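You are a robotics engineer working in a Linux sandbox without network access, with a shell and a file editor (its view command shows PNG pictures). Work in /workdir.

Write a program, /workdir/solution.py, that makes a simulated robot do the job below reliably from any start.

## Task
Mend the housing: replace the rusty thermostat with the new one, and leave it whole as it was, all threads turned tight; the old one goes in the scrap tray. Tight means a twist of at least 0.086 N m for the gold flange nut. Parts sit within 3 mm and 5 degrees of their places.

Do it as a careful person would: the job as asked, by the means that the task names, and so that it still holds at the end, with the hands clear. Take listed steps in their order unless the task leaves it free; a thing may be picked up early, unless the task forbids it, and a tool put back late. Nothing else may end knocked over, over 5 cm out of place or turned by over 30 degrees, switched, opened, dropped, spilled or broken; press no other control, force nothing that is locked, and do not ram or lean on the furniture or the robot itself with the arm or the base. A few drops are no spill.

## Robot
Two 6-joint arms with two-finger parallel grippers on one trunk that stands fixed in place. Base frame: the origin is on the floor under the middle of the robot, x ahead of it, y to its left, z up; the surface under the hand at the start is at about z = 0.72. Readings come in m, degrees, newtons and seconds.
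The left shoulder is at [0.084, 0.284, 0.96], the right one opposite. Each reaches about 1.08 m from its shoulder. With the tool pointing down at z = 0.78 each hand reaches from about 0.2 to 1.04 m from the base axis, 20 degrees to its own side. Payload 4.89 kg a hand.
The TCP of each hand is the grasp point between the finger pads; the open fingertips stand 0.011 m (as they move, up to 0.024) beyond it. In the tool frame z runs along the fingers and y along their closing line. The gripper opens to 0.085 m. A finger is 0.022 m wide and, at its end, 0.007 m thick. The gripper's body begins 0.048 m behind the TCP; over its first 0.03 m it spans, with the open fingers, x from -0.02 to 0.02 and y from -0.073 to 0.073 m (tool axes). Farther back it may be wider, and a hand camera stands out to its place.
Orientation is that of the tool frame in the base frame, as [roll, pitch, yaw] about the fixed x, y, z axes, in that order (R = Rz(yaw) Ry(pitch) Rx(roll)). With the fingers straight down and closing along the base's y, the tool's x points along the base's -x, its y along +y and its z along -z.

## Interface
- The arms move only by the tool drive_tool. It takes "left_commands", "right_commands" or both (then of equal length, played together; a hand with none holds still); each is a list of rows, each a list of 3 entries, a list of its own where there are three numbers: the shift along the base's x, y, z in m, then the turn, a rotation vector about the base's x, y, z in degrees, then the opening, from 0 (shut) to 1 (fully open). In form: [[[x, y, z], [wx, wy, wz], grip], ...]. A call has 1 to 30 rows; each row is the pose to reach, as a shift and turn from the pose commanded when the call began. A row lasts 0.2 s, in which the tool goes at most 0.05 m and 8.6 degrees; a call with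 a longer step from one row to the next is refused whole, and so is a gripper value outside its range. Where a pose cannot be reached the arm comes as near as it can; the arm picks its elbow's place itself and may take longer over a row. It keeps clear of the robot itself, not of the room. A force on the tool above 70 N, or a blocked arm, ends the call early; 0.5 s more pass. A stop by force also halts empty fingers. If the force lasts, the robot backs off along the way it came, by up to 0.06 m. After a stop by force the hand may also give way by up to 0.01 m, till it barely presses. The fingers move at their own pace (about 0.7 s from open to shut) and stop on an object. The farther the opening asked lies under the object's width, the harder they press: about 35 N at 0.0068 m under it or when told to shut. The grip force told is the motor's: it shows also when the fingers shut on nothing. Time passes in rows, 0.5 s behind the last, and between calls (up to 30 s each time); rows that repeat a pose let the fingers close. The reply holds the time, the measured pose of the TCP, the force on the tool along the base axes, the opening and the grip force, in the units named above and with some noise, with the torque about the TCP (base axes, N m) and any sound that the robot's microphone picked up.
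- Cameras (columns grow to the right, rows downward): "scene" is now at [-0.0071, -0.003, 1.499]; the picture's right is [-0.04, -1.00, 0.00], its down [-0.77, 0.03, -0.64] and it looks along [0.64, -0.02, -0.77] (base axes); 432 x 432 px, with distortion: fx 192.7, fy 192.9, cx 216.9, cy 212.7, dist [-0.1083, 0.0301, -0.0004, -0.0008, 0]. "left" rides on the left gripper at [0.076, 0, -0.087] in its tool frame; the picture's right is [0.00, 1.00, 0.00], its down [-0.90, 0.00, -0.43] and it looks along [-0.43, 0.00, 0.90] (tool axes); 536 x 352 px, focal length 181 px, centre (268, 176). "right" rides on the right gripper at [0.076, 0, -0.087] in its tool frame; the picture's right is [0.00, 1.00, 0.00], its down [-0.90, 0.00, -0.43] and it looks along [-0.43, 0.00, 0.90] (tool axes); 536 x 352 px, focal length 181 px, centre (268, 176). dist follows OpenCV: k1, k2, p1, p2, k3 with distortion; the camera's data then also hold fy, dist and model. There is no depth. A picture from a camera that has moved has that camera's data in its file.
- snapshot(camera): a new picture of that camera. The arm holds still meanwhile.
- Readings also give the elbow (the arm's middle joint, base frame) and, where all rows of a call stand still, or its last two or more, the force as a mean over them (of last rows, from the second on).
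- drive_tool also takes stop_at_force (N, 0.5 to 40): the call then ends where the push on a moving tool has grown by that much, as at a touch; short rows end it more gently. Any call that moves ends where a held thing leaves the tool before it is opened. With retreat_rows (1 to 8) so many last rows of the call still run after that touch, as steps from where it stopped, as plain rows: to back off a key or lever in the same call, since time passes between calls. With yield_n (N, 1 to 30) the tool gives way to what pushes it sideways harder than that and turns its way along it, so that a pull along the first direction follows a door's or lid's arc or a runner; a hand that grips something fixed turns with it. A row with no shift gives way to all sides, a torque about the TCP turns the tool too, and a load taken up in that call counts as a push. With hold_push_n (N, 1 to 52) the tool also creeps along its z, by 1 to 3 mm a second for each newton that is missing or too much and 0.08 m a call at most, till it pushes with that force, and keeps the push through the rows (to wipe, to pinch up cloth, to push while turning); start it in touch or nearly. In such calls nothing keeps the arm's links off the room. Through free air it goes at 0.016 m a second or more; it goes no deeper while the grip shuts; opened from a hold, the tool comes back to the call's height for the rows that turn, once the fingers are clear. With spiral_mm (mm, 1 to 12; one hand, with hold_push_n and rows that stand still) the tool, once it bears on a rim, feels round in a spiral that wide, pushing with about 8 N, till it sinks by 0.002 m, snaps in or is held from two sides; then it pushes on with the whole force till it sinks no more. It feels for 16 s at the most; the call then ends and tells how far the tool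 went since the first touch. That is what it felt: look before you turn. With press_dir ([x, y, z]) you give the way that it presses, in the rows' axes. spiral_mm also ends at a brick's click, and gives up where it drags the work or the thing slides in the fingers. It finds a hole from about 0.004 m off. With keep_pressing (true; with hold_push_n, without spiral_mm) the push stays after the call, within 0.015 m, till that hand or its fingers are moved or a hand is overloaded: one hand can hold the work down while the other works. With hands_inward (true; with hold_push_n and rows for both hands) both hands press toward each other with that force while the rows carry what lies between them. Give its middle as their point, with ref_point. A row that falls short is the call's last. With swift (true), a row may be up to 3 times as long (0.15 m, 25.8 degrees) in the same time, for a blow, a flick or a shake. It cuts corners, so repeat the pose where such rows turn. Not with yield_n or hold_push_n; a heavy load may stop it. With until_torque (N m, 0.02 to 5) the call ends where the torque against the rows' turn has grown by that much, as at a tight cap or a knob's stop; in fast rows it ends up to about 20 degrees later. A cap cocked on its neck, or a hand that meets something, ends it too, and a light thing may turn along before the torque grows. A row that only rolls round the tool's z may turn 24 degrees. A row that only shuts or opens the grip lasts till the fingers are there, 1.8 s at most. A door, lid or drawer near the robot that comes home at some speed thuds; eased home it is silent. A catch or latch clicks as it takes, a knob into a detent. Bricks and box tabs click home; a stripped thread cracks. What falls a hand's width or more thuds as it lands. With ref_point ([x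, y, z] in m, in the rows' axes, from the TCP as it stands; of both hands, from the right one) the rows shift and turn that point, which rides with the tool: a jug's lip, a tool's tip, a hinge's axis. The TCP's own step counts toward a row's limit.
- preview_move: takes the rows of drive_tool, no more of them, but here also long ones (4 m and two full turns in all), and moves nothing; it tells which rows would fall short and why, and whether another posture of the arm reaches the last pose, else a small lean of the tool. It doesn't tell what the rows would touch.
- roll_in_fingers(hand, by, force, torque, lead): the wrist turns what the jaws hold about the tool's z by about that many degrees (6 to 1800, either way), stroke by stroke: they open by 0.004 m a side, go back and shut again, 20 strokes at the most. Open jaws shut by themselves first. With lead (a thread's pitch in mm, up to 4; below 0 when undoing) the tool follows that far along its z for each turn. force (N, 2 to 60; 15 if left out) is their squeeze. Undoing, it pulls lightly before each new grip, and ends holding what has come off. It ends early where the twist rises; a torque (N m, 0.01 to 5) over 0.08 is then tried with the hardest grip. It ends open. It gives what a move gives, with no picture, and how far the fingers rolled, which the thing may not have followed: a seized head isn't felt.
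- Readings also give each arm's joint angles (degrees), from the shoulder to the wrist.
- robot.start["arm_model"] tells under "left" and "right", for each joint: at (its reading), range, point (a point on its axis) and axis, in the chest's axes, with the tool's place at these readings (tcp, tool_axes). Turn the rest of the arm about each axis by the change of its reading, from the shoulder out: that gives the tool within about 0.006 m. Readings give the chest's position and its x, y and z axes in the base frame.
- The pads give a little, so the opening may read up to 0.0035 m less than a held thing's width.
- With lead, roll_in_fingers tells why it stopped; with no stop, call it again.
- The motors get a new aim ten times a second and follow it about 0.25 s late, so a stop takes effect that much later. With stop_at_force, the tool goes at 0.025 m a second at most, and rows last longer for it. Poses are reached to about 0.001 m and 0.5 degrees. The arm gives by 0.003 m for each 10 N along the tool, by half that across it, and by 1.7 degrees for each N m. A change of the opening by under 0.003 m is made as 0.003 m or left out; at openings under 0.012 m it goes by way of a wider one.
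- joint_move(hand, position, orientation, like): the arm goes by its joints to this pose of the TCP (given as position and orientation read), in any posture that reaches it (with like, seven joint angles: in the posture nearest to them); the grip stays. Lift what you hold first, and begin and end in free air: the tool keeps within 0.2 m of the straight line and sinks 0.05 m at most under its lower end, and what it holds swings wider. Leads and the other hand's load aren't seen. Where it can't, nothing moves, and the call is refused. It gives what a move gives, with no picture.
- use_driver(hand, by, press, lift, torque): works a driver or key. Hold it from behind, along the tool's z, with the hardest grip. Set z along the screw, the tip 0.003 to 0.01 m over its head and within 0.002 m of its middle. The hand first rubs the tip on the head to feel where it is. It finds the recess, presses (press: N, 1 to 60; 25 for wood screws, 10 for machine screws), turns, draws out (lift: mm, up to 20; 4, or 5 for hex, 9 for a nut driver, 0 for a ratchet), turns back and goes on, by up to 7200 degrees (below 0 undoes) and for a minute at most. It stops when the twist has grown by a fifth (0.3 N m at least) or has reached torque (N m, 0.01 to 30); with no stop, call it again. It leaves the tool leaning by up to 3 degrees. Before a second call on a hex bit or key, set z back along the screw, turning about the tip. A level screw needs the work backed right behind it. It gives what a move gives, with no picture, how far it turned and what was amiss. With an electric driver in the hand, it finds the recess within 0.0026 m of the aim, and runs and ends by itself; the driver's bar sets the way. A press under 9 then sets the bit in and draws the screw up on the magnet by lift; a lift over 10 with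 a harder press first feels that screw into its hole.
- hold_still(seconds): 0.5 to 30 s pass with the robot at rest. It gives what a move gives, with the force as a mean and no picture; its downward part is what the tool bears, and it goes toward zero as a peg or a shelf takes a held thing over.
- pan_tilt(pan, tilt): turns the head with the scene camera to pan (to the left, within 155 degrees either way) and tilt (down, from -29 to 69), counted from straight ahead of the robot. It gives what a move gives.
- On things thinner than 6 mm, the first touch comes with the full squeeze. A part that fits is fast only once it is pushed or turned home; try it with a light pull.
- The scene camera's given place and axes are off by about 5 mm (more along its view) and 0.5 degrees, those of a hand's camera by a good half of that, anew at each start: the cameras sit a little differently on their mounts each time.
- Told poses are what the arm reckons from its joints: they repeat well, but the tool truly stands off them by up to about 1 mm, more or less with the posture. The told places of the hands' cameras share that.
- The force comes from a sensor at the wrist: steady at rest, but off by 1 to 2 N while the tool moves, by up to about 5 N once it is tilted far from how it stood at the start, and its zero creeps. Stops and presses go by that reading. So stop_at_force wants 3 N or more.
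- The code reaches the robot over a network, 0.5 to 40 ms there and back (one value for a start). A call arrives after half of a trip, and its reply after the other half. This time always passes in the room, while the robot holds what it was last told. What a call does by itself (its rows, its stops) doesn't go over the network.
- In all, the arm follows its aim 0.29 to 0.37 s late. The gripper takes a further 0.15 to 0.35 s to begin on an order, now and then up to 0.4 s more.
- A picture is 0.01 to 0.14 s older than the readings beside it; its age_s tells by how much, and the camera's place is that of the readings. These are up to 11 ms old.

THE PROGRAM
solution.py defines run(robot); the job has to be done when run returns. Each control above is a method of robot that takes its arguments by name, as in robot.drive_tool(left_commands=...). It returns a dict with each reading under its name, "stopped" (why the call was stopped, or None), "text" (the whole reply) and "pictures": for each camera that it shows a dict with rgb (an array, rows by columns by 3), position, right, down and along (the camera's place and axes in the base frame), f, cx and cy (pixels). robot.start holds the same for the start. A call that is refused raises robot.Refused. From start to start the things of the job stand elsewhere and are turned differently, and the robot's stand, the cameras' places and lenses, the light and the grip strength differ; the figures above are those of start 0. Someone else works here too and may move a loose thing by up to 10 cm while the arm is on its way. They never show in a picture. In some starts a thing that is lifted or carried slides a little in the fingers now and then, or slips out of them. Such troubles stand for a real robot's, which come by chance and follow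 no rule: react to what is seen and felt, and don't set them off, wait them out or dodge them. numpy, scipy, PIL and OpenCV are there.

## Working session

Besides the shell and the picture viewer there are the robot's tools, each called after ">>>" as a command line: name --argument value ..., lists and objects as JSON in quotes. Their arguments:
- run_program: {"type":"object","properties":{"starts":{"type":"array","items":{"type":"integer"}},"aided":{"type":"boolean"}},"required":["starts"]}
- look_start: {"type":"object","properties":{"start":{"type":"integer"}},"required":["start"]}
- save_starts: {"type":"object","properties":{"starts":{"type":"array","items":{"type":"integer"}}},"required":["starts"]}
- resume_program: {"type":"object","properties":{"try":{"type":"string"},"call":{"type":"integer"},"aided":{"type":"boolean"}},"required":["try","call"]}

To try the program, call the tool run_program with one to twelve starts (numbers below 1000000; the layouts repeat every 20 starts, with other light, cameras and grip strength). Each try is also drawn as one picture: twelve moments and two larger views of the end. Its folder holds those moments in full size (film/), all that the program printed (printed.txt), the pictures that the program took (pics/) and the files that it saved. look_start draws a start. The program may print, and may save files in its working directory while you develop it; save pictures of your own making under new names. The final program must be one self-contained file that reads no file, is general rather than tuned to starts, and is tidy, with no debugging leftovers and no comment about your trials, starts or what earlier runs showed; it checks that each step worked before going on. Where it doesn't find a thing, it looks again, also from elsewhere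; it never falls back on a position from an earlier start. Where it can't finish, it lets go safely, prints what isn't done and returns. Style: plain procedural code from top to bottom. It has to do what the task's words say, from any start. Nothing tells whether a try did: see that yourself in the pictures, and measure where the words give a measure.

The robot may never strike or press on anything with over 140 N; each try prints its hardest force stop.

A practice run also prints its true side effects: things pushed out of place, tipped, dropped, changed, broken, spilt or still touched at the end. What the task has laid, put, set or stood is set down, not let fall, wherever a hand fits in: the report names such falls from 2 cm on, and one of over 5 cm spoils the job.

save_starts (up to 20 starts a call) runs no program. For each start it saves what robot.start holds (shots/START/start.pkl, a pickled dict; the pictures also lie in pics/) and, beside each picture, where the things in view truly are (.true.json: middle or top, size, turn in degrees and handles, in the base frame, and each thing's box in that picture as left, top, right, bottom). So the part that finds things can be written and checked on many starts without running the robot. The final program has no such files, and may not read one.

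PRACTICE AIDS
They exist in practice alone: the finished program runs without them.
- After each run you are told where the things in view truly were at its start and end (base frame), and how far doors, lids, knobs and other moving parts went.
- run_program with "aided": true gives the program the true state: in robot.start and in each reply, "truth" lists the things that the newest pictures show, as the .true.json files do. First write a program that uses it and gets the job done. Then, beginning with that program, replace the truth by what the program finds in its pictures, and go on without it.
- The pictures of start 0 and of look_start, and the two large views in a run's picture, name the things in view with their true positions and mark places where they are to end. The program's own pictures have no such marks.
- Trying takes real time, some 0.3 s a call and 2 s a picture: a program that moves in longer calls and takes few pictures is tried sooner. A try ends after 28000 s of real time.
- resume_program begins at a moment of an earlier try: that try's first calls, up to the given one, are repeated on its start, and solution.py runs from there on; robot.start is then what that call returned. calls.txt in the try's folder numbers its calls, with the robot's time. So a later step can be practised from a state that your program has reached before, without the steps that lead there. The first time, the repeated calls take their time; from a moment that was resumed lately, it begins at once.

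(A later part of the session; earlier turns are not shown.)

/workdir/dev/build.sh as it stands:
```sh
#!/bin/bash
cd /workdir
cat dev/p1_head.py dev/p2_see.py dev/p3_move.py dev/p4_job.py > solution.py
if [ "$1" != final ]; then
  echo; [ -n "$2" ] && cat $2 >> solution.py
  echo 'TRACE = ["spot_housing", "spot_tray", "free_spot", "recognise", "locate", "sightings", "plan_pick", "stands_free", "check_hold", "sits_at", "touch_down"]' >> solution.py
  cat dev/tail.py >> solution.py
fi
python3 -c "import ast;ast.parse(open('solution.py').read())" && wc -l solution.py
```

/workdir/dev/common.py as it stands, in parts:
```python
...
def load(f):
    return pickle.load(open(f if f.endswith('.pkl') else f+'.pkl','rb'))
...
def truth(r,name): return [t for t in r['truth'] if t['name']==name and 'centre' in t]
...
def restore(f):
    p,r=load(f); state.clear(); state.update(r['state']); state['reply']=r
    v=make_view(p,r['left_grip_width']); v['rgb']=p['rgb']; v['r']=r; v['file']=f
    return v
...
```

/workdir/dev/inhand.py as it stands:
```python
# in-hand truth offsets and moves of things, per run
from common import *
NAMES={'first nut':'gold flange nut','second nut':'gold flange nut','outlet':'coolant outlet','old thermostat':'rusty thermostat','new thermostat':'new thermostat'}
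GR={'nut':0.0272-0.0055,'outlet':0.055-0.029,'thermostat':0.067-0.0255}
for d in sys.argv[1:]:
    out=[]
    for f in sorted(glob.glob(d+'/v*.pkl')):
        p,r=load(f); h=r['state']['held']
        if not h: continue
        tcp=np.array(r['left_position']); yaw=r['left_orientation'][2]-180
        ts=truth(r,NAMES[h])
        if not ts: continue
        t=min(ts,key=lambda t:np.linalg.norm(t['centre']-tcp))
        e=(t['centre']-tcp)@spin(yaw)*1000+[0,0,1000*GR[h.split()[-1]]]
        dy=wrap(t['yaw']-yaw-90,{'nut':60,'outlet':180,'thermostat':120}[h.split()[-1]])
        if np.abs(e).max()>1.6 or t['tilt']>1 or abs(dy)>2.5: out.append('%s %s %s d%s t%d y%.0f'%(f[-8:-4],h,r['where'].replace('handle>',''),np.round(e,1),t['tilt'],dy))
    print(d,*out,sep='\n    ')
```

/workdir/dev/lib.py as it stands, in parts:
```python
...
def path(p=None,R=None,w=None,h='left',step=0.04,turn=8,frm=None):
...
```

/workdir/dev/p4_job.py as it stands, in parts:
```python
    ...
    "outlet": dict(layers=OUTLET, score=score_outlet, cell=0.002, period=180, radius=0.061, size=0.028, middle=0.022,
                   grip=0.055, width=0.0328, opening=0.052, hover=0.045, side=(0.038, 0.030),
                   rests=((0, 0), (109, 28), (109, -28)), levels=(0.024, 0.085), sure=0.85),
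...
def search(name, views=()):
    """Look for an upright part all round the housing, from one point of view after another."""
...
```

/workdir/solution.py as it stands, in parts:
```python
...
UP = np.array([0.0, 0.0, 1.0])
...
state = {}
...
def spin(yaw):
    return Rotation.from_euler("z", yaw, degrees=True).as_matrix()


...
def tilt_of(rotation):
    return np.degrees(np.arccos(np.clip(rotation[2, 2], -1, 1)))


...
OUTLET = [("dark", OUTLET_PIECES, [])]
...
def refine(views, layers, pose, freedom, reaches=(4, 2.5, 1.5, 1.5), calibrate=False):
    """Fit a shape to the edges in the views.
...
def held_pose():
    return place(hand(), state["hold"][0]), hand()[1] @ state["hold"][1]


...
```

```bash
cd /workdir && for d in runs/0[01]*_start* runs/02[0-2]_start*; do [ -f $d/log.txt ] || continue; python3 - "$d" <<'E'
import sys,re
d=sys.argv[1]
L=open(d+'/log.txt').read().split('\n')
held=None; out=[]
for l in L:
    m=re.search(r'held=(\S+( \S+)?)',l)
    if 'touch_down>lower' in l or ('lay_down>lower' in l):
        m=re.search(r'\[([\d.-]+), ([\d.-]+), ([\d.-]+)\].* w ([\d.]+)',l)
        if m and 0.029<float(m.group(4))<0.035 and 'recover' not in l and float(m.group(3))>0.72+0.058: out.append(round((float(m.group(3))-0.72)*1000))
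if out: print(d,out)
E
done; cat dev/story.py; cat runs/022_start123/log.txt | grep -n -i "lift_out\|fit>" | head -40 | cut -c1-200
```

```text
runs/014_start37 [64]
runs/014_start38 [60]
runs/015_start40 [60]
runs/015_start43 [60]
runs/018_start115 [60]
import sys,re
keep=('DROP','= sightings','= plan_pick','= stands_free','= sits_at','= touch_down','= check_hold','END')
for d in sys.argv[1:]:
    print('=====',d, open(d+'/printed.txt').read().replace('\n',' | ')[-300:])
    on=False
    for l in open(d+'/log.txt'):
        l=l.rstrip()
        if 'DROP' in l or 'left the tool' in l: print(l[:150]); continue
        m=re.search(r'PIC (v\d+) (\S*) held=(\w+ ?\w*)(.*)',l)
        if m and ('find_astray' in l or 'lift' in l and 'pick_up' in l or 'recover' in l) and m.group(4).strip(): print('    truth',m.group(1),m.group(4).replace('gold flange ','').replace('coolant ','').replace('thermostat','ts')[:230])
        if '= sightings' in l: print('  ',re.sub(r' y-?[\d.]+','',l[14:].split('), (')[0])[:110])
        if '= plan_pick' in l: print(l[:120])
        if ('= sits_at' in l or '= touch_down' in l or '= check_hold' in l) and 'False' in l: print(l)
        if 'pick_up ' in l and l.startswith('#') and ' g ' in l and float(l.split(' g ')[1].split()[0])>10: print('    ',re.sub(r'F \[.*?\] ','',l)[:130])
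101:#86 t224.9 handle>lift_out>travel [0.6673, 0.0052, 0.8797] y-45.1  F [-0.2, -0.3, -0.6] Tz 0.01 w 0.0524 g 0.0  
102:#87 t226.0 handle>lift_out>take [0.6676, 0.0055, 0.8509] y-45.0  F [-0.9, 0.0, 0.0] Tz 0.02 w 0.0524 g 0.0  
103:#88 t227.5 handle>lift_out>take>lower [0.6677, 0.0055, 0.8345] y-45.0  F [-0.8, -0.6, 0.6] Tz 0.02 w 0.0524 g 0.0  
104:#89 t229.6 handle>lift_out>take>shut_on [0.6676, 0.0054, 0.8345] y-45.0  F [-0.9, 0.2, 2.2] Tz 0.03 w 0.0328 g 22.8  
105:#90 t230.7 handle>lift_out>lift>lift [0.6675, 0.0053, 0.8385] y-45.0  F [-0.6, -0.1, -0.6] Tz 0.0 w 0.0328 g 24.3  
106:#91 t232.8 handle>lift_out>lift>lift [0.667, 0.0055, 0.8738] y-45.0  F [-0.6, -0.2, -0.8] Tz -0.01 w 0.0328 g 24.1  
119:#101 t252.5 handle>lift_out>travel [0.6677, 0.0057, 0.8801] y-45.3  F [-0.4, -0.2, -0.2] Tz 0.0 w 0.0304 g 0.1  
120:#102 t254.8 handle>lift_out>travel>lower [0.6676, 0.0056, 0.8501] y-45.3  F [-0.5, -0.4, 0.8] Tz 0.02 w 0.0304 g 0.0  
121:#103 t255.7 handle>lift_out>take [0.6681, 0.0057, 0.8317] y-45.3  F [-0.1, -0.1, 0.1] Tz 0.02 w 0.0304 g 0.0  
122:#104 t257.2 handle>lift_out>take>lower [0.6677, 0.0057, 0.8155] y-45.3  F [-0.2, -0.3, 0.4] Tz 0.01 w 0.0304 g 0.0  
123:#105 t258.7 handle>lift_out>take>shut_on [0.6677, 0.0057, 0.8155] y-45.3  F [-0.3, -0.3, 0.2] Tz 0.01 w 0.014 g 23.3  
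124:#106 t259.8 handle>lift_out>lift>lift [0.6676, 0.0056, 0.8186] y-45.3  F [-1.2, -1.0, -0.9] Tz 0.01 w 0.014 g 24.0  
125:#107 t263.2 handle>lift_out>lift>lift [0.6676, 0.0057, 0.8878] y-45.3  F [-1.0, -0.3, -0.5] Tz 0.0 w 0.014 g 23.7  
148:#123 t294.8 handle>fit>seat>carry>travel [0.6677, 0.0052, 0.8869] y14.5  F [-1.0, -0.2, -0.6] Tz 0.0 w 0.014 g 23.9  
150:#124 t295.7 handle>fit>seat>touch [0.6677, 0.0053, 0.8877] y14.9  F [-1.4, -0.4, -0.2] Tz 0.0 w 0.014 g 24.0  
151:#125 t300.5 handle>fit>seat>touch>lower [0.6674, 0.0056, 0.8151] y15.0  F [-0.1, -0.1, 0.8] Tz 0.01 w 0.014 g 23.3 STOP stopped in row 20 (left hand): force; the commanded pose now lies on the row
152:#126 t301.8 handle>fit>release>release>let_go [0.6674, 0.0056, 0.8151] y15.0  F [-0.1, -0.4, 0.4] Tz 0.02 w 0.03 g 0.0  
153:#127 t302.9 handle>fit>release>release [0.6675, 0.0057, 0.8503] y15.0  F [-0.2, -0.9, 0.1] Tz -0.01 w 0.03 g 0.0  
154:#128 t304.0 handle>fit>sits_at>look_from>travel [0.6675, 0.0057, 0.8501] y4.9  F [0.1, -0.4, -0.6] Tz -0.02 w 0.03 g 0.1  
155:#129 PIC v013 handle>fit>sits_at>look_from>look held=None 
156:#130 t306.1 handle>fit>sits_at>look_from>travel [0.6674, 0.0056, 0.8502] y-95.3  F [-0.1, -0.4, 0.3] Tz -0.02 w 0.03 g 0.0  
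157:#131 PIC v014 handle>fit>sits_at>look_from>look held=None 
182:#147 t337.6 handle>fit>seat>carry>travel [0.6672, 0.0053, 0.875] y-45.3  F [-1.8, -0.4, -1.0] Tz 0.0 w 0.0328 g 24.0  
183:#148 PIC v019 handle>fit>seat>check_hold>look held=outlet 
185:#149 t338.6 handle>fit>seat>touch [0.6672, 0.0053, 0.875] y-45.2  F [-1.8, -0.4, -1.0] Tz 0.0 w 0.0328 g 23.9  
186:#150 t341.8 handle>fit>seat>touch>lower [0.6674, 0.0054, 0.8349] y-45.2  F [-0.5, 0.0, 0.2] Tz 0.01 w 0.0328 g 23.7 STOP stopped in row 12 (left hand): force; the commanded pose now lies on the ro
187:#151 t343.1 handle>fit>release>release>let_go [0.6674, 0.0053, 0.8349] y-45.2  F [-0.8, -0.1, -0.2] Tz 0.01 w 0.0492 g 0.0  
188:#152 t344.3 handle>fit>release>release [0.6673, 0.0055, 0.8799] y-45.2  F [-1.0, 0.0, -0.2] Tz -0.01 w 0.0492 g 0.1  
189:#153 t346.0 handle>fit>sits_at>look_from>travel [0.6673, 0.0054, 0.8798] y4.7  F [-0.6, -0.7, -0.3] Tz -0.01 w 0.0492 g 0.1  
190:#154 PIC v020 handle>fit>sits_at>look_from>look held=None 
191:#155 t348.0 handle>fit>sits_at>look_from>travel [0.6671, 0.0054, 0.8805] y-95.0  F [-0.9, -0.3, 0.2] Tz -0.01 w 0.0492 g 0.1  
192:#156 PIC v021 handle>fit>sits_at>look_from>look held=None 
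```

```bash
cd /workdir && for d in runs/0[01]*_start* runs/02[0-2]_start*; do [ -f $d/log.txt ] || continue; python3 - "$d" <<'E'
import sys,re
d=sys.argv[1]
L=open(d+'/log.txt').read().split('\n')
held=None; out=[]
for l in L:
    if 'touch_down>lower' in l or ('lay_down>lower' in l):
        m=re.search(r'\[([\d.-]+), ([\d.-]+), ([\d.-]+)\].* w ([\d.]+)',l)
        if m and 0.029<float(m.group(4))<0.035: out.append((round((float(m.group(3))-0.72)*1000),l.split()[0],l.split()[2][-40:],m.group(4)))
if any(abs(o[0]-55)>2 for o in out): print(d,out)
E
done
```

```text
runs/014_start37 [(64, '#94', 'handle>lay_down>touch_down>lower', '0.0328'), (55, '#95', 'handle>lay_down>touch_down>lower', '0.0328')]
runs/014_start38 [(60, '#94', 'handle>lay_down>touch_down>lower', '0.0328'), (55, '#95', 'handle>lay_down>touch_down>lower', '0.0328')]
runs/015_start40 [(60, '#108', 'handle>lay_down>touch_down>lower', '0.0329'), (55, '#109', 'handle>lay_down>touch_down>lower', '0.0329')]
runs/015_start41 [(83, '#200', 'handle>recover>lay_down>touch_down>lower', '0.0318'), (59, '#201', 'handle>recover>lay_down>touch_down>lower', '0.0318')]
runs/015_start42 [(60, '#118', 'handle>recover>lay_down>touch_down>lower', '0.032'), (52, '#119', 'handle>recover>lay_down>touch_down>lower', '0.032')]
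runs/015_start43 [(60, '#138', 'handle>lay_down>touch_down>lower', '0.0326'), (55, '#139', 'handle>lay_down>touch_down>lower', '0.0326')]
runs/018_start113 [(56, '#91', 'handle>lay_down>touch_down>lower', '0.0328'), (89, '#170', 'handle>recover>lay_down>touch_down>lower', '0.0328'), (51, '#171', 'handle>recover>lay_down>touch_down>lower', '0.0328')]
runs/018_start115 [(60, '#91', 'handle>lay_down>touch_down>lower', '0.0328')]
runs/019_start56 [(50, '#132', 'handle>recover>lay_down>touch_down>lower', '0.032'), (52, '#353', 'handle>recover>lay_down>touch_down>lower', '0.032')]
runs/020_start56 [(51, '#165', 'handle>recover>lay_down>touch_down>lower', '0.0328')]
runs/020_start57 [(55, '#141', 'handle>lay_down>touch_down>lower', '0.0326'), (51, '#313', 'handle>recover>lay_down>touch_down>lower', '0.0326')]
```

```bash
cd /workdir && for d in runs/0[01]*_start* runs/02[0-2]_start*; do [ -f $d/log.txt ] || continue; python3 - "$d" <<'E'
import sys,re
d=sys.argv[1]
L=open(d+'/log.txt').read().split('\n')
held=None; out=[]
for l in L:
    if l.startswith('#') and 'lower' in l and 'STOP' in l:
        m=re.search(r'\[([\d.-]+), ([\d.-]+), ([\d.-]+)\].* w ([\d.]+) g ([\d.]+)',l)
        if m and 0.029<float(m.group(4))<0.035 and float(m.group(5))>10: out.append((round((float(m.group(3))-0.72)*1000),l.split()[0],l.split()[2][-22:],m.group(4)))
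if any(min(abs(o[0]-55),abs(o[0]-115))>2 for o in out): print(d,out)
E
done; python3 dev/inhand.py runs/00*_start* runs/01[0-9]_start* runs/02[0-1]_start* 2>/dev/null | grep -B1 -v "^runs" | grep -v "recover>\|^--" | awk '/^runs/{r=$1;next}{print r,$0}' | grep -v "lay_down>overview\|stand_clear" | head -70
```

```text
runs/010_start10 [(57, '#98', 'ay_down>put_down>lower', '0.0329'), (142, '#152', 'handle>fit>seat>lower', '0.0329'), (142, '#155', 'handle>fit>seat>lower', '0.0329'), (142, '#158', 'handle>fit>seat>lower', '0.0329'), (142, '#161', 'handle>fit>seat>lower', '0.0329'), (142, '#164', 'handle>fit>seat>lower', '0.0329'), (142, '#167', 'handle>fit>seat>lower', '0.0329'), (142, '#170', 'handle>fit>seat>lower', '0.0329'), (142, '#173', 'handle>fit>seat>lower', '0.0329'), (142, '#176', 'handle>fit>seat>lower', '0.0329'), (141, '#179', 'handle>fit>seat>lower', '0.0329'), (142, '#182', 'handle>fit>seat>lower', '0.0329'), (142, '#185', 'handle>fit>seat>lower', '0.0329'), (141, '#188', 'handle>fit>seat>lower', '0.0329')]
runs/012_start22 [(73, '#97', 'ay_down>put_down>lower', '0.0326'), (72, '#103', 'ay_down>put_down>lower', '0.0326'), (72, '#108', 'ay_down>put_down>lower', '0.0326'), (72, '#113', 'ay_down>put_down>lower', '0.0326'), (72, '#119', 'ay_down>put_down>lower', '0.0326'), (72, '#124', 'ay_down>put_down>lower', '0.0326'), (72, '#130', 'ay_down>put_down>lower', '0.0323'), (71, '#136', 'ay_down>put_down>lower', '0.032'), (72, '#140', 'stand_clear>lower', '0.032')]
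runs/015_start41 [(59, '#201', '_down>touch_down>lower', '0.0318'), (115, '#386', 'e>fit>seat>touch>lower', '0.0329')]
runs/015_start42 [(52, '#119', '_down>touch_down>lower', '0.032'), (115, '#295', 'e>fit>seat>touch>lower', '0.0328')]
runs/018_start113 [(56, '#91', '_down>touch_down>lower', '0.0328'), (51, '#171', '_down>touch_down>lower', '0.0328'), (116, '#204', 'e>fit>seat>touch>lower', '0.0328')]
runs/018_start115 [(60, '#91', '_down>touch_down>lower', '0.0328'), (114, '#142', 'e>fit>seat>touch>lower', '0.0328')]
runs/019_start56 [(50, '#132', '_down>touch_down>lower', '0.032'), (52, '#353', '_down>touch_down>lower', '0.032'), (115, '#387', 'e>fit>seat>touch>lower', '0.0328')]
runs/020_start56 [(51, '#165', '_down>touch_down>lower', '0.0328'), (115, '#266', 'e>fit>seat>touch>lower', '0.0328')]
runs/020_start57 [(55, '#141', '_down>touch_down>lower', '0.0326'), (51, '#313', '_down>touch_down>lower', '0.0326'), (118, '#347', 'e>fit>seat>touch>lower', '0.0326')]
runs/008_start0     v021 old thermostat lift_out>look d[ 0.8 -0.4  0.4] t0 y-60
runs/008_start0     v022 old thermostat look d[ 1.1 -0.1  0.2] t0 y-60
runs/009_start1     v020 old thermostat lift_out>look d[-1.1  0.1 -0.4] t0 y-60
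runs/009_start1     v021 old thermostat scrap>look d[-0.1  0.3 -0.5] t0 y-60
runs/009_start1     v040 second nut fetch>look d[-2.1  0.  -0.4] t0 y0
runs/009_start2     v020 old thermostat lift_out>look d[-0.3 -0.  -1.1] t0 y-60
runs/009_start2     v021 old thermostat scrap>look d[-0.4  0.5 -0.8] t0 y-60
runs/009_start3     v007 first nut lay_down>look d[-2.  -0.1  1.3] t0 y0
runs/009_start3     v020 old thermostat lift_out>look d[ 0.9 -0.1  1. ] t0 y-60
runs/009_start3     v021 old thermostat scrap>look d[ 0.4 -0.4  0.9] t0 y-60
runs/009_start3     v041 second nut screw_on>seat>look d[-1.   0.3  2. ] t0 y0
runs/009_start4     v020 old thermostat lift_out>look d[ 1.6 -0.2 -0.4] t0 y-60
runs/009_start4     v021 old thermostat scrap>look d[ 1.8 -0.7 -0.3] t0 y-60
runs/010_start10     v015 outlet lay_down>look d[-0.1  0.1 -2.5] t0 y-5
runs/010_start10     v020 old thermostat lift_out>look d[ 0.3  0.1 -1. ] t0 y-60
runs/010_start10     v021 old thermostat scrap>look d[ 0.7  0.  -1.1] t0 y-60
runs/010_start10     v031 outlet fit>seat>look d[ 0.7 -0.3 -0.6] t0 y5
runs/010_start11     v026 old thermostat lift_out>look d[-0.1 -0.1  0.1] t0 y-60
runs/010_start11     v027 old thermostat scrap>look d[-0.2  0.5  0. ] t0 y-60
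runs/010_start12     v020 old thermostat lift_out>look d[-0.7 -0.1 -1.2] t0 y-60
runs/010_start12     v021 old thermostat scrap>look d[ 0.6 -0.2 -0.4] t0 y-60
runs/010_start12     v040 outlet fit>seat>look d[ 0.4 -0.2 -1.8] t0 y-0
runs/010_start5     v006 first nut unscrew>look d[-2.1  0.2  1. ] t0 y0
runs/010_start5     v007 first nut lay_down>look d[-1.8 -0.4  1.6] t0 y-0
runs/010_start5     v010 second nut lay_down>look d[-2.   0.6  0.9] t1 y0
runs/010_start5     v020 old thermostat lift_out>look d[-0.4 -0.4  0.5] t0 y60
runs/010_start5     v021 old thermostat scrap>look d[0.1 0.1 1. ] t0 y60
runs/010_start5     v026 new thermostat fit>seat>look d[ 0.3  0.5 -0.3] t0 y-5
runs/010_start6     v007 first nut lay_down>look d[-1.8  0.2  1.1] t0 y-0
runs/010_start6     v020 old thermostat lift_out>look d[-0.1  0.  -0.2] t0 y60
runs/010_start6     v021 old thermostat scrap>look d[0.1 0.1 0. ] t0 y60
runs/010_start7     v020 old thermostat lift_out>look d[-0.1  0.3  0.9] t0 y-60
runs/010_start7     v021 old thermostat scrap>look d[-0.1 -0.2  0.5] t0 y-60
runs/010_start7     v025 new thermostat fetch>look d[-0.6 -0.   0.9] t0 y3
runs/010_start7     v026 new thermostat fit>seat>look d[ 0.  -0.3  0.1] t0 y3
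runs/010_start8     v020 old thermostat lift_out>look d[ 0.1 -0.6 -1.8] t0 y-60
runs/010_start8     v021 old thermostat scrap>look d[-0.3 -0.7 -1.7] t0 y-60
runs/010_start8     v026 new thermostat fit>seat>look d[-0.3 -0.4 -1.8] t0 y-1
runs/010_start8     v040 second nut fetch>look d[-0.6 -0.5 -1.7] t1 y-1
runs/010_start8     v041 second nut screw_on>seat>look d[-0.6 -0.5 -2. ] t1 y-0
runs/010_start9     v020 old thermostat lift_out>look d[-0.6 -0.6  0.7] t0 y60
runs/010_start9     v021 old thermostat scrap>look d[-1.3  0.   0.5] t0 y60
runs/011_start9     v001 new thermostat look d[-0.3 -0.4  1.6] t1 y6
runs/011_start9     v002 new thermostat look d[-0.9 -0.6  3. ] t0 y14
runs/011_start9     v003 new thermostat look d[-2.2  0.3  5.2] t0 y17
runs/011_start9     v004 new thermostat look d[-2.1  0.2  5.5] t0 y17
runs/011_start9     v005 new thermostat look d[-2.1  0.3  4.5] t0 y17
runs/011_start9     v006 new thermostat look d[-2.   0.   5.3] t0 y17
runs/011_start9     v007 new thermostat overview>look_from>look d[-1.8  0.3  4.4] t0 y17
runs/012_start13     v019 old thermostat lift_out>look d[-0.6  0.1  0.3] t0 y-60
runs/012_start13     v020 old thermostat scrap>look d[ 0.8 -0.  -0.2] t0 y-60
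runs/012_start13     v049 first nut fetch>look d[-0.8  0.1  0.7] t2 y-1
runs/012_start14     v019 old thermostat lift_out>look d[-1.  -0.4 -0.8] t0 y-60
runs/012_start14     v020 old thermostat scrap>look d[-0.7 -0.8  0.1] t0 y-60
runs/012_start15     v019 old thermostat lift_out>look d[-0.6 -1.1 -0.1] t0 y60
runs/012_start15     v020 old thermostat scrap>look d[-0.4 -0.4  0.1] t0 y60
runs/012_start16     v019 old thermostat lift_out>look d[-0.1 -0.1  0.3] t0 y-60
runs/012_start16     v020 old thermostat scrap>look d[-0.1  0.1 -0.2] t0 y-60
runs/012_start17     v019 old thermostat lift_out>look d[0.  0.6 0.2] t0 y60
runs/012_start17     v020 old thermostat scrap>look d[-0.4  0.1  0.8] t0 y60
runs/012_start18     v019 old thermostat lift_out>look d[ 0.4  0.1 -0.1] t0 y60
runs/012_start18     v020 old thermostat scrap>look d[ 0.2 -0.4  0. ] t0 y60
runs/012_start18     v031 outlet fit>seat>touch>check_hold>look d[ 0.1 -0.5 -1.8] t0 y-0
runs/012_start18     v037 first nut screw_on>seat>touch>check_hold>look d[-0.1 -0.6 -1.8] t0 y0
runs/012_start19     v019 old thermostat lift_out>look d[-0.7 -0.1 -0.4] t0 y-60
runs/012_start19     v020 old thermostat scrap>look d[ 0.3  0.3 -0.7] t0 y-60
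runs/012_start19     v024 new thermostat fetch>look d[-0.1 -0.5 -0.1] t0 y3
runs/012_start19     v025 new thermostat fit>seat>touch>check_hold>look d[ 0.3  0.2 -0.4] t0 y3
runs/012_start20     v019 old thermostat lift_out>look d[ 0.7 -0.1 -0.4] t0 y-60
runs/012_start20     v020 old thermostat scrap>look d[ 0.3 -0.1  0.4] t0 y-60
```

```bash
cd /workdir && mkdir -p dev/old6 && cp dev/p[1-4]_*.py dev/old6/ && python3 - <<'E'
s=open('dev/p4_job.py').read()
s=s.replace("grip=0.055, width=0.0328, opening=0.052, hover=0.045, side=(0.038, 0.030),","grip=0.037, width=0.0296, opening=0.052, hover=0.063, side=(0.038, 0.030),")
open('dev/p4_job.py','w').write(s)
E
dev/build.sh dev
```

```text
1455 solution.py
```

>>> run_program --starts '[201,22]' --aided true

```text
start 201: the program ran to its end; ended at 1246 s after 502 calls; force stops 0; side effects: none; picture: runs/026_start201/film.png
truly, at the start (base frame, m): new thermostat middle [0.663, -0.011, 0.745], turned 124.0 degrees; coolant outlet middle [0.774, 0.112, 0.809], turned -135.0 degrees; gold flange nut middle [0.81, 0.148, 0.799], turned -135.0 degrees; gold flange nut middle [0.739, 0.077, 0.799], turned -135.0 degrees; scrap tray top [0.544, -0.075, 0.724], turned 150.0 degrees; scrap tray middle [0.544, -0.075, 0.735], turned 150.0 degrees; piston middle [0.798, 0.305, 0.733], turned 135.0 degrees; leaflet middle [0.862, -0.156, 0.853], turned -134.0 degrees
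truly, at the end (base frame, m): new thermostat middle [0.775, 0.112, 0.773], turned -135.0 degrees; coolant outlet middle [0.659, 0.193, 0.749], turned -135.0 degrees; gold flange nut middle [0.575, 0.047, 0.725], turned -16.0 degrees; gold flange nut middle [0.63, 0.088, 0.725], turned -16.0 degrees; rusty thermostat middle [0.543, -0.079, 0.749], turned -136.0 degrees; scrap tray top [0.542, -0.077, 0.724], turned 148.0 degrees; piston middle [0.798, 0.305, 0.733], turned 135.0 degrees; dust boot middle [0.876, 0.221, 0.728], turned 135.0 degrees; inner pad middle [0.85, 0.358, 0.728], turned -45.0 degrees; outer pad middle [0.938, 0.269, 0.728], turned -43.0 degrees; scrap tray middle [0.542, -0.077, 0.735], turned 148.0 degrees; grease tub middle [0.99, 0.173, 0.732], turned -135.0 degrees; leaflet middle [0.862, -0.156, 0.853], turned -134.0 degrees
truly, parts that move: green box inner wall turns from 90 (shut) to 0 (open) degrees: -0 at the start, -0 to -0 on the way, -0 at the end; green box wall top turns from 90 (shut) to 0 (open) degrees: -0 at the start, -0 to -0 on the way, -0 at the end; green box left front ear turns from 90 (shut) to 0 (open) degrees: -0 at the start, -0 to -0 on the way, -0 at the end; green box front wall turns from 90 (shut) to 0 (open) degrees: -0 at the start, -0 to -0 on the way, -0 at the end; green box right front ear turns from 90 (shut) to 0 (open) degrees: -0 at the start, -0 to -0 on the way, -0 at the end
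Looking for the outlet again.
Looking for the new thermostat again.
Looking for the outlet again.
Looking for the outlet again.
Looking for the outlet again.
Looking for the outlet again.
Looking for the outlet again.
Looking for the outlet again.
Looking for the outlet again.
Looking for the outlet again.
Stopped: the outlet could not be brought to its place. Not done: put the outlet on; turn the first nut tight; turn the second nut tight.
t 1246.3 calls 502 pics 145

start 22: the program ran to its end; ended at 1234 s after 494 calls; force stops 0; side effects: none; picture: runs/026_start22/film.png
truly, at the start (base frame, m): new thermostat middle [0.786, 0.145, 0.745], turned 85.0 degrees; coolant outlet middle [0.668, 0.148, 0.809], turned -135.0 degrees; gold flange nut middle [0.704, 0.183, 0.799], turned -135.0 degrees; gold flange nut middle [0.633, 0.112, 0.799], turned -135.0 degrees; scrap tray top [0.512, 0.044, 0.724], turned -139.0 degrees; piston middle [0.692, 0.341, 0.733], turned 135.0 degrees; inner pad middle [0.744, 0.393, 0.728], turned -45.0 degrees; leaflet middle [0.748, -0.113, 0.853], turned -134.0 degrees; dust boot middle [0.77, 0.257, 0.728], turned 135.0 degrees; scrap tray middle [0.512, 0.044, 0.735], turned -139.0 degrees; outer pad middle [0.832, 0.305, 0.728], turned -43.0 degrees; green box left front ear middle [0.82, 0.506, 0.721], turned to -0.0 degrees (shut 90.0, open 0.0); green box inner wall middle [0.872, 0.38, 0.721], turned to -0.0 degrees (shut 90.0, open 0.0); green box wall top middle [0.891, 0.399, 0.721], turned to -0.0 degrees (shut 90.0, open 0.0)
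truly, at the end (base frame, m): new thermostat middle [0.668, 0.148, 0.773], turned 99.0 degrees; coolant outlet middle [0.542, 0.284, 0.749], turned -134.0 degrees; gold flange nut middle [0.633, 0.272, 0.725], turned -16.0 degrees; gold flange nut middle [0.484, 0.156, 0.725], turned -15.0 degrees; rusty thermostat middle [0.511, 0.044, 0.749], turned -135.0 degrees; scrap tray top [0.512, 0.044, 0.724], turned -139.0 degrees; piston middle [0.692, 0.341, 0.733], turned 135.0 degrees; inner pad middle [0.744, 0.393, 0.728], turned -45.0 degrees; dust boot middle [0.77, 0.257, 0.728], turned 135.0 degrees; scrap tray middle [0.512, 0.044, 0.735], turned -139.0 degrees; outer pad middle [0.832, 0.305, 0.728], turned -43.0 degrees; grease tub middle [0.884, 0.208, 0.732], turned -135.0 degrees
truly, parts that move: green box left front ear turns from 90 (shut) to 0 (open) degrees: -0 at the start, -0 to -0 on the way, -0 at the end; green box inner wall turns from 90 (shut) to 0 (open) degrees: -0 at the start, -0 to -0 on the way, -0 at the end; green box wall top turns from 90 (shut) to 0 (open) degrees: -0 at the start, -0 to -0 on the way, -0 at the end; green box front wall turns from 90 (shut) to 0 (open) degrees: -0 at the start, -0 to -0 on the way, -0 at the end; green box right front ear turns from 90 (shut) to 0 (open) degrees: -0 at the start, -0 to -0 on the way, -0 at the end
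Looking for the outlet again.
Looking for the outlet again.
Looking for the new thermostat again.
Looking for the outlet again.
Looking for the outlet again.
Looking for the outlet again.
Looking for the outlet again.
Looking for the outlet again.
Looking for the outlet again.
Looking for the outlet again.
Looking for the outlet again.
Stopped: the outlet could not be brought to its place. Not done: put the outlet on; turn the first nut tight; turn the second nut tight.
t 1233.7 calls 494 pics 145
```

```bash
cd /workdir && for d in runs/026_start201 runs/026_start22; do echo == $d; grep -n "lift_out\|shut_on\|check_hold\|pick_up\|touch_down" $d/log.txt | sed -n 1,200p | grep -v "unscrew" | cut -c1-190 | sed -n 3,32p; done
```

```text
== runs/026_start201
57:   = touch_down  True
93:   = check_hold  True
94:#82 t217.6 handle>lay_down>touch_down>lower [0.5745, 0.0477, 0.7469] y-45.0  F [0.5, 0.1, 1.1] Tz 0.0 w 0.0127 g 39.1 STOP stopped in row 28 (left hand): force; the commanded pose now lie
95:   = touch_down  True
102:#88 t225.1 handle>lift_out>travel [0.7743, 0.1119, 0.8804] y-45.5  F [0.6, -0.1, 0.9] Tz -0.01 w 0.052 g 0.0  
103:#89 t226.4 handle>lift_out>take [0.7744, 0.1123, 0.8333] y-45.5  F [-0.1, 0.0, 0.6] Tz 0.0 w 0.052 g 0.0  
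104:#90 t227.9 handle>lift_out>take>lower [0.7742, 0.1121, 0.8173] y-45.5  F [0.2, -0.6, 0.3] Tz 0.0 w 0.052 g 0.0  
105:#91 t229.3 handle>lift_out>take>shut_on [0.7742, 0.1121, 0.8174] y-45.5  F [0.2, 0.1, 0.6] Tz 0.01 w 0.0328 g 39.2  
106:#92 t231.6 handle>lift_out [0.7744, 0.1122, 0.8802] y-45.5  F [0.1, 0.5, -0.7] Tz -0.02 w 0.052 g 0.0  
127:#109 t295.5 handle>recover>pick_up>travel [0.7735, 0.111, 0.8832] y-45.2  F [0.6, 0.3, 0.4] Tz -0.02 w 0.0439 g 0.0  
128:#110 t299.2 handle>recover>pick_up>travel>lower [0.7738, 0.1108, 0.8229] y-45.1  F [-0.5, 0.0, 0.5] Tz 0.01 w 0.0439 g 0.1  
129:#111 t300.5 handle>recover>pick_up>lower [0.7739, 0.1107, 0.813] y-45.1  F [0.2, -0.4, 0.8] Tz 0.0 w 0.0439 g 0.0  
130:#112 t301.8 handle>recover>pick_up [0.7742, 0.1113, 0.8144] y-45.1  F [1.2, -1.0, 3.4] Tz -0.03 w 0.0328 g 38.8  
131:#113 t302.9 handle>recover>pick_up>lift>lift [0.7742, 0.1116, 0.8169] y-45.1  F [0.6, 0.6, -0.8] Tz -0.02 w 0.0328 g 39.0  
132:#114 t305.2 handle>recover>pick_up>lift>lift [0.7736, 0.1112, 0.8592] y-45.1  F [0.1, 0.0, -0.8] Tz -0.02 w 0.0328 g 39.0  
133:#115 PIC v017 handle>recover>pick_up>lift>look held=outlet coolant outlet [0.773, 0.112, 0.854] y-135 t0 z0.825; rusty thermostat [0.774, 0.112, 0.773] y-135 t0 z0.748
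136:#117 PIC v018 handle>recover>lay_down>check_hold>look held=outlet coolant outlet [0.658, 0.193, 0.853] y-135 t0 z0.824
137:   = check_hold  True
138:#118 t314.2 handle>recover>lay_down>touch_down>lower [0.659, 0.1918, 0.7544] y-45.1  F [0.0, -0.2, 0.7] Tz -0.01 w 0.0328 g 38.9 STOP stopped in row 29 (left hand): force; the commanded 
139:   = touch_down  True
168:#144 t381.2 handle>lift_out>travel [0.774, 0.1128, 0.8801] y-45.1  F [0.6, 0.2, -0.7] Tz -0.03 w 0.0299 g 0.1  
169:#145 t383.5 handle>lift_out>travel>lower [0.7743, 0.1127, 0.85] y-45.1  F [0.1, -1.1, 0.1] Tz 0.0 w 0.0299 g 0.1  
170:#146 t384.4 handle>lift_out>take [0.7745, 0.1125, 0.8315] y-45.1  F [0.9, -0.1, -0.6] Tz -0.01 w 0.0299 g 0.0  
171:#147 t385.8 handle>lift_out>take>lower [0.7745, 0.1132, 0.8152] y-45.1  F [0.9, -0.6, 0.3] Tz 0.0 w 0.0299 g 0.0  
172:#148 t387.3 handle>lift_out>take>shut_on [0.7746, 0.1132, 0.8153] y-45.1  F [1.1, -0.6, 0.8] Tz 0.0 w 0.014 g 38.7  
173:#149 t388.4 handle>lift_out>lift>lift [0.7745, 0.1133, 0.8185] y-45.1  F [-0.1, -1.0, -1.0] Tz -0.03 w 0.014 g 38.8  
174:#150 t391.8 handle>lift_out>lift>lift [0.7741, 0.1132, 0.8877] y-45.1  F [0.3, -0.1, -0.9] Tz -0.04 w 0.014 g 39.2  
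175:#151 PIC v030 handle>lift_out>lift>look held=old thermostat rusty thermostat [0.775, 0.113, 0.846] y-135 t0 z0.820
180:#155 t402.8 handle>scrap>touch_down>lower [0.5436, -0.077, 0.7912] y-45.1  F [0.6, -0.1, 1.4] Tz 0.0 w 0.014 g 38.8 STOP stopped in row 27 (left hand): force; the commanded pose now lies
181:   = touch_down  True
== runs/026_start22
55:   = touch_down  True
91:   = check_hold  True
92:#81 t211.7 handle>lay_down>touch_down>lower [0.6328, 0.2728, 0.7473] y-45.2  F [-0.8, -0.3, 0.9] Tz -0.01 w 0.0129 g 38.7 STOP stopped in row 27 (left hand): force; the commanded pose now
93:   = touch_down  True
100:#87 t219.2 handle>lift_out>travel [0.6689, 0.1486, 0.8797] y-44.7  F [0.5, -0.2, -0.1] Tz 0.01 w 0.052 g 0.2  
101:#88 t220.4 handle>lift_out>take [0.669, 0.1485, 0.8329] y-44.7  F [-0.1, -0.6, -0.1] Tz 0.0 w 0.052 g 0.0  
102:#89 t221.8 handle>lift_out>take>lower [0.669, 0.1487, 0.817] y-44.7  F [-0.1, -0.3, 0.0] Tz 0.02 w 0.052 g 0.1  
103:#90 t223.8 handle>lift_out>take>shut_on [0.6689, 0.1487, 0.8171] y-44.7  F [0.2, -0.1, -0.1] Tz 0.02 w 0.0326 g 38.2  
104:#91 t225.9 handle>lift_out [0.6688, 0.1488, 0.88] y-44.7  F [0.2, -0.5, -0.6] Tz -0.01 w 0.052 g 0.0  
125:#108 t291.8 handle>recover>pick_up>travel [0.668, 0.1486, 0.8835] y-45.0  F [0.0, -0.6, -0.6] Tz -0.01 w 0.0439 g 0.0  
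126:#109 t295.4 handle>recover>pick_up>travel>lower [0.6687, 0.1487, 0.8232] y-44.9  F [-0.2, -0.3, 0.3] Tz 0.01 w 0.0439 g 0.0  
127:#110 t296.6 handle>recover>pick_up>lower [0.6687, 0.1487, 0.8129] y-44.9  F [-0.3, -0.4, 0.3] Tz 0.05 w 0.0439 g 0.0  
128:#111 t298.0 handle>recover>pick_up [0.6689, 0.1486, 0.8146] y-44.9  F [-1.3, -0.3, 3.3] Tz 0.03 w 0.0326 g 39.0  
129:#112 t299.0 handle>recover>pick_up>lift>lift [0.6687, 0.1485, 0.8167] y-44.9  F [0.0, -0.4, -0.9] Tz 0.02 w 0.0326 g 39.1  
130:#113 t301.3 handle>recover>pick_up>lift>lift [0.6687, 0.1486, 0.8588] y-44.9  F [0.1, -0.4, -1.3] Tz 0.02 w 0.0326 g 39.1  
131:#114 PIC v017 handle>recover>pick_up>lift>look held=outlet coolant outlet [0.668, 0.148, 0.853] y-135 t0 z0.824
134:#116 PIC v018 handle>recover>lay_down>check_hold>look held=outlet coolant outlet [0.549, 0.224, 0.853] y-135 t0 z0.824
135:   = check_hold  True
136:#117 t306.0 handle>recover>lay_down>touch_down>lower [0.5492, 0.2245, 0.8249] y-44.9  F [0.1, -0.4, -0.1] Tz 0.02 w 0.0 g 31.8 STOP stopped in row 9 (left hand): the held thing left the 
162:#140 t372.7 handle>lift_out>travel [0.669, 0.1482, 0.8794] y-44.8  F [-0.1, -0.3, -0.3] Tz 0.01 w 0.0299 g 0.0  
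163:#141 t375.0 handle>lift_out>travel>lower [0.6688, 0.1481, 0.8499] y-44.8  F [-0.2, -0.5, 0.0] Tz 0.02 w 0.0299 g 0.1  
164:#142 t375.8 handle>lift_out>take [0.6691, 0.148, 0.8307] y-44.8  F [0.0, -0.3, -0.3] Tz 0.01 w 0.0299 g 0.0  
165:#143 t377.2 handle>lift_out>take>lower [0.6692, 0.1479, 0.8149] y-44.8  F [0.1, -0.1, 0.1] Tz 0.03 w 0.0299 g 0.1  
166:#144 t378.6 handle>lift_out>take>shut_on [0.6691, 0.1479, 0.8148] y-44.8  F [-0.3, -0.2, 0.1] Tz 0.02 w 0.0139 g 38.9  
167:#145 t379.6 handle>lift_out>lift>lift [0.6688, 0.1482, 0.8184] y-44.8  F [0.6, -0.4, -1.4] Tz 0.01 w 0.0139 g 38.8  
168:#146 t383.0 handle>lift_out>lift>lift [0.6688, 0.1482, 0.8864] y-44.8  F [0.4, 0.2, -1.0] Tz 0.01 w 0.0139 g 38.7  
169:#147 PIC v029 handle>lift_out>lift>look held=old thermostat rusty thermostat [0.668, 0.148, 0.845] y-135 t0 z0.820
174:#151 t392.8 handle>scrap>touch_down>lower [0.5126, 0.0437, 0.7907] y-44.8  F [0.8, -0.8, 0.7] Tz 0.0 w 0.0139 g 38.7 STOP stopped in row 27 (left hand): force; the commanded pose now lie
175:   = touch_down  True
200:#171 t456.4 handle>recover>pick_up>travel [0.7866, 0.1464, 0.8797] y-45.3  F [0.3, 0.0, 0.2] Tz 0.03 w 0.0275 g 0.1  
```

```bash
cd /workdir && cp dev/old6/p4_job.py dev/p4_job.py && cp dev/final_v1.py solution.py && cat > dev/h1.py <<'E'
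import sys; sys.path.insert(0,'dev')
from common import *
from multiprocessing import Pool
def one(f):
    v=restore(f); r=v['r']
    try:
        if not isinstance(state['hold'],tuple): return None
        pos,rot=held_pose()
    except Exception as e:
        state['hold']=(-0.055*UP,spin(90)); pos,rot=held_pose()
    t0=time.time()
    fits=[refine([v],OUTLET,(pos-d*UP,rot),[3,3,3,0,0,10],(8,5,3,2,1.5)) for d in (0,0.008,0.016,0.024)]
    ts=truth(r,'coolant outlet') if r.get('truth') else []
    tr='true dz %.1f tilt %d'%((ts[0]['foot_top_z'][0]-pos[2])*1000,ts[0]['tilt']) if ts else ''
    return '%s %-32s holdtilt %2.0f '%(f[5:-4],r['where'][-32:],tilt_of(rot))+' '.join('%5.1f/%.2f'%((s[0][2]-pos[2])*1000,q) for s,q in fits)+' '+tr+' %.1fs'%(time.time()-t0)
fs=[]
for pat in sys.argv[1:]:
    for f in sorted(glob.glob(pat)):
        r=load(f)[1]
        if r.get('state',{}).get('held')=='outlet' and 'overview' not in r['where']: fs.append(f)
with Pool(8) as p:
    for o in p.map(one,fs):
        if o: print(o)
E
nproc; python3 dev/h1.py 'runs/012_start22/v*.pkl' 'runs/018_start11[35]/v*.pkl' 'runs/02[02]_start*/v*.pkl' 2>&1 | cut -c1-170
```

```text
2
012_start22/v013 handle>lift_out>look             holdtilt  0   3.9/0.21  -9.7/0.29 -22.4/0.84 -22.6/0.84 true dz -23.7 tilt 1 0.9s
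012_start22/v014 handle>lay_down>check_hold>look  holdtilt  0  -0.9/0.10  -5.2/0.11 -16.8/0.04 -21.7/0.04 true dz -20.7 tilt 38 1.1s
012_start22/v016 handle>lay_down>check_hold>look  holdtilt  0   1.2/0.09  -5.2/0.08 -17.2/0.06 -21.8/0.06 true dz -17.6 tilt 38 1.3s
012_start22/v018 handle>lay_down>check_hold>look  holdtilt  0   0.3/0.10  -5.3/0.06 -18.5/0.06 -23.3/0.06 true dz -18.5 tilt 38 1.1s
012_start22/v020 handle>lay_down>check_hold>look  holdtilt  0  -0.6/0.06  -6.3/0.06 -17.7/0.08 -20.5/0.09 true dz -18.5 tilt 37 1.0s
012_start22/v022 d_clear>lay_down>check_hold>look holdtilt  0   0.2/0.12 -10.8/0.05 -15.7/0.06 -24.0/0.05 true dz -19.2 tilt 36 1.2s
012_start22/v024 d_clear>lay_down>check_hold>look holdtilt  0   0.9/0.12  -5.0/0.06 -17.9/0.05 -22.6/0.06 true dz -18.8 tilt 36 1.1s
012_start22/v026 d_clear>lay_down>check_hold>look holdtilt  0   1.7/0.15  -4.1/0.05 -16.6/0.07 -21.4/0.07 true dz -20.5 tilt 34 1.2s
012_start22/v028 d_clear>lay_down>check_hold>look holdtilt  0   4.6/0.15  -8.0/0.02 -17.3/0.05 -21.3/0.05 true dz -22.7 tilt 33 0.9s
018_start113/v007 handle>lay_down>check_hold>look  holdtilt  0   0.1/1.00   0.1/1.00  -0.0/1.00 -17.2/0.32  0.9s
018_start113/v026 recover>lay_down>check_hold>look holdtilt  1   4.8/0.91   4.7/0.89  -8.8/0.31 -22.9/0.07  1.3s
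018_start113/v037 handle>fit>seat>check_hold>look  holdtilt  0  -0.2/0.75  -0.3/0.75  -0.5/0.75 -25.1/0.19  1.1s
018_start115/v007 handle>lay_down>check_hold>look  holdtilt  0  -4.3/0.86  -4.4/0.85  -5.1/0.87  -5.5/0.81  1.1s
018_start115/v017 handle>fit>seat>check_hold>look  holdtilt  0  -0.2/0.71  -0.3/0.70  -0.6/0.70 -23.5/0.21  1.1s
020_start51/v041 handle>lift_out>lift>look        holdtilt  0   0.0/0.70  -0.4/0.71  -0.8/0.68 -24.6/0.18 true dz -0.4 tilt 0 1.0s
020_start51/v042 handle>lay_down>check_hold>look  holdtilt  0   0.2/0.90   0.2/0.90   0.1/0.91 -15.9/0.35 true dz 0.1 tilt 0 1.0s
020_start51/v076 handle>fit>seat>check_hold>look  holdtilt  0   0.8/0.69   0.6/0.69   0.0/0.65 -23.7/0.16 true dz 0.3 tilt 0 1.1s
020_start52/v025 handle>lift_out>lift>look        holdtilt  0  -0.9/0.68  -1.0/0.68  -1.1/0.69 -19.2/0.23 true dz -0.2 tilt 0 1.2s
020_start52/v026 handle>lay_down>check_hold>look  holdtilt  0  -0.6/0.88  -0.8/0.89  -0.9/0.90 -17.2/0.36 true dz -0.2 tilt 0 0.9s
020_start52/v040 handle>fit>seat>check_hold>look  holdtilt  0  -0.8/0.77  -1.0/0.77  -1.1/0.76 -23.4/0.18 true dz 0.2 tilt 0 0.5s
020_start56/v033 handle>recover>pick_up>lift>look holdtilt  0   4.1/0.71   4.0/0.70 -14.2/0.15 -26.7/0.17 true dz 4.6 tilt 0 1.0s
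020_start56/v034 recover>lay_down>check_hold>look holdtilt  0   4.7/0.87   4.6/0.88   4.2/0.87 -19.8/0.26 true dz 3.8 tilt 0 1.1s
020_start56/v066 handle>fit>seat>check_hold>look  holdtilt  0   0.1/0.71   0.0/0.69  -0.1/0.69 -24.4/0.20 true dz 0.2 tilt 0 1.2s
020_start57/v025 handle>lift_out>lift>look        holdtilt  0  -0.6/0.69  -1.1/0.66  -1.5/0.61 -23.4/0.21 true dz -0.2 tilt 0 1.0s
020_start57/v026 handle>lay_down>check_hold>look  holdtilt  0   0.0/0.88  -0.1/0.86  -0.4/0.86 -16.2/0.35 true dz 0.1 tilt 0 1.3s
020_start57/v068 handle>fit>seat>check_hold>look  holdtilt  0  -0.1/0.69  -0.3/0.71  -1.1/0.66 -25.6/0.21 true dz 0.1 tilt 0 1.0s
020_start57/v077 handle>recover>pick_up>lift>look holdtilt  0   3.9/0.66   3.7/0.65   0.6/0.52 -24.9/0.18 true dz 4.1 tilt 0 1.2s
020_start57/v078 recover>lay_down>check_hold>look holdtilt  0   3.9/0.91   3.8/0.90   3.5/0.89 -22.3/0.24 true dz 3.3 tilt 0 0.9s
020_start57/v090 handle>fit>seat>check_hold>look  holdtilt  0  -2.4/0.68  -2.6/0.69  -3.5/0.62 -23.5/0.24 true dz -2.6 tilt 0 1.0s
020_start58/v070 handle>lift_out>lift>look        holdtilt  0  -1.1/0.70  -1.2/0.69  -1.3/0.69 -23.3/0.20 true dz -0.2 tilt 0 1.0s
020_start58/v071 handle>lay_down>check_hold>look  holdtilt  0  -0.4/0.90  -0.5/0.91  -0.7/0.92 -17.7/0.36 true dz -0.0 tilt 0 1.4s
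020_start58/v085 handle>fit>seat>check_hold>look  holdtilt  0  -1.0/0.74  -1.2/0.73  -1.4/0.73 -25.3/0.14 true dz 0.3 tilt 0 1.3s
022_start123/v007 handle>lay_down>check_hold>look  holdtilt  0  -0.1/0.89  -0.2/0.89  -0.3/0.89 -17.6/0.35  0.8s
022_start123/v019 handle>fit>seat>check_hold>look  holdtilt  0  -0.7/0.78  -0.8/0.80  -1.0/0.79 -21.8/0.20  1.4s
022_start124/v007 handle>lay_down>check_hold>look  holdtilt  0  -1.1/0.83  -1.1/0.83  -1.3/0.84  -1.9/0.78  1.0s
022_start124/v017 handle>fit>seat>check_hold>look  holdtilt  0  -1.4/0.61  -1.7/0.60  -1.9/0.55 -22.7/0.15  1.2s
022_start125/v007 handle>lay_down>check_hold>look  holdtilt  0  -0.6/0.85  -0.7/0.87  -1.0/0.87 -15.8/0.32  1.4s
022_start125/v017 handle>fit>seat>check_hold>look  holdtilt  0  -0.9/0.60  -1.2/0.62  -1.4/0.62 -23.8/0.18  0.9s
022_start126/v007 handle>lay_down>check_hold>look  holdtilt  0   0.9/0.93   0.9/0.93   0.8/0.94 -17.2/0.30  1.2s
022_start126/v027 handle>fit>seat>check_hold>look  holdtilt  0   0.2/0.72   0.2/0.73  -2.2/0.52 -24.4/0.26  0.8s
022_start127/v007 handle>lay_down>check_hold>look  holdtilt  0   0.1/0.93   0.0/0.94  -0.0/0.94 -17.3/0.35  1.2s
022_start127/v017 handle>fit>seat>check_hold>look  holdtilt  0  -0.3/0.79  -0.4/0.80  -0.6/0.81 -24.0/0.20  0.8s
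022_start128/v007 handle>lay_down>check_hold>look  holdtilt  0  -0.2/0.93  -0.4/0.94  -0.7/0.94 -17.8/0.36  1.4s
022_start128/v017 handle>fit>seat>check_hold>look  holdtilt  0  -1.1/0.72  -1.2/0.73  -1.4/0.73 -23.2/0.19  0.6s
022_start129/v007 handle>lay_down>check_hold>look  holdtilt  0   0.3/0.89   0.0/0.91  -0.2/0.90 -17.5/0.33  1.4s
022_start129/v017 handle>fit>seat>check_hold>look  holdtilt  0  -0.6/0.76  -0.7/0.75  -0.8/0.74 -24.3/0.22  0.5s
022_start130/v007 handle>lay_down>check_hold>look  holdtilt  0   0.2/0.95   0.1/0.95  -0.1/0.95 -18.3/0.30  1.0s
022_start130/v017 handle>fit>seat>check_hold>look  holdtilt  0  -1.4/0.72  -1.5/0.73  -1.6/0.73 -22.5/0.21  0.4s
```

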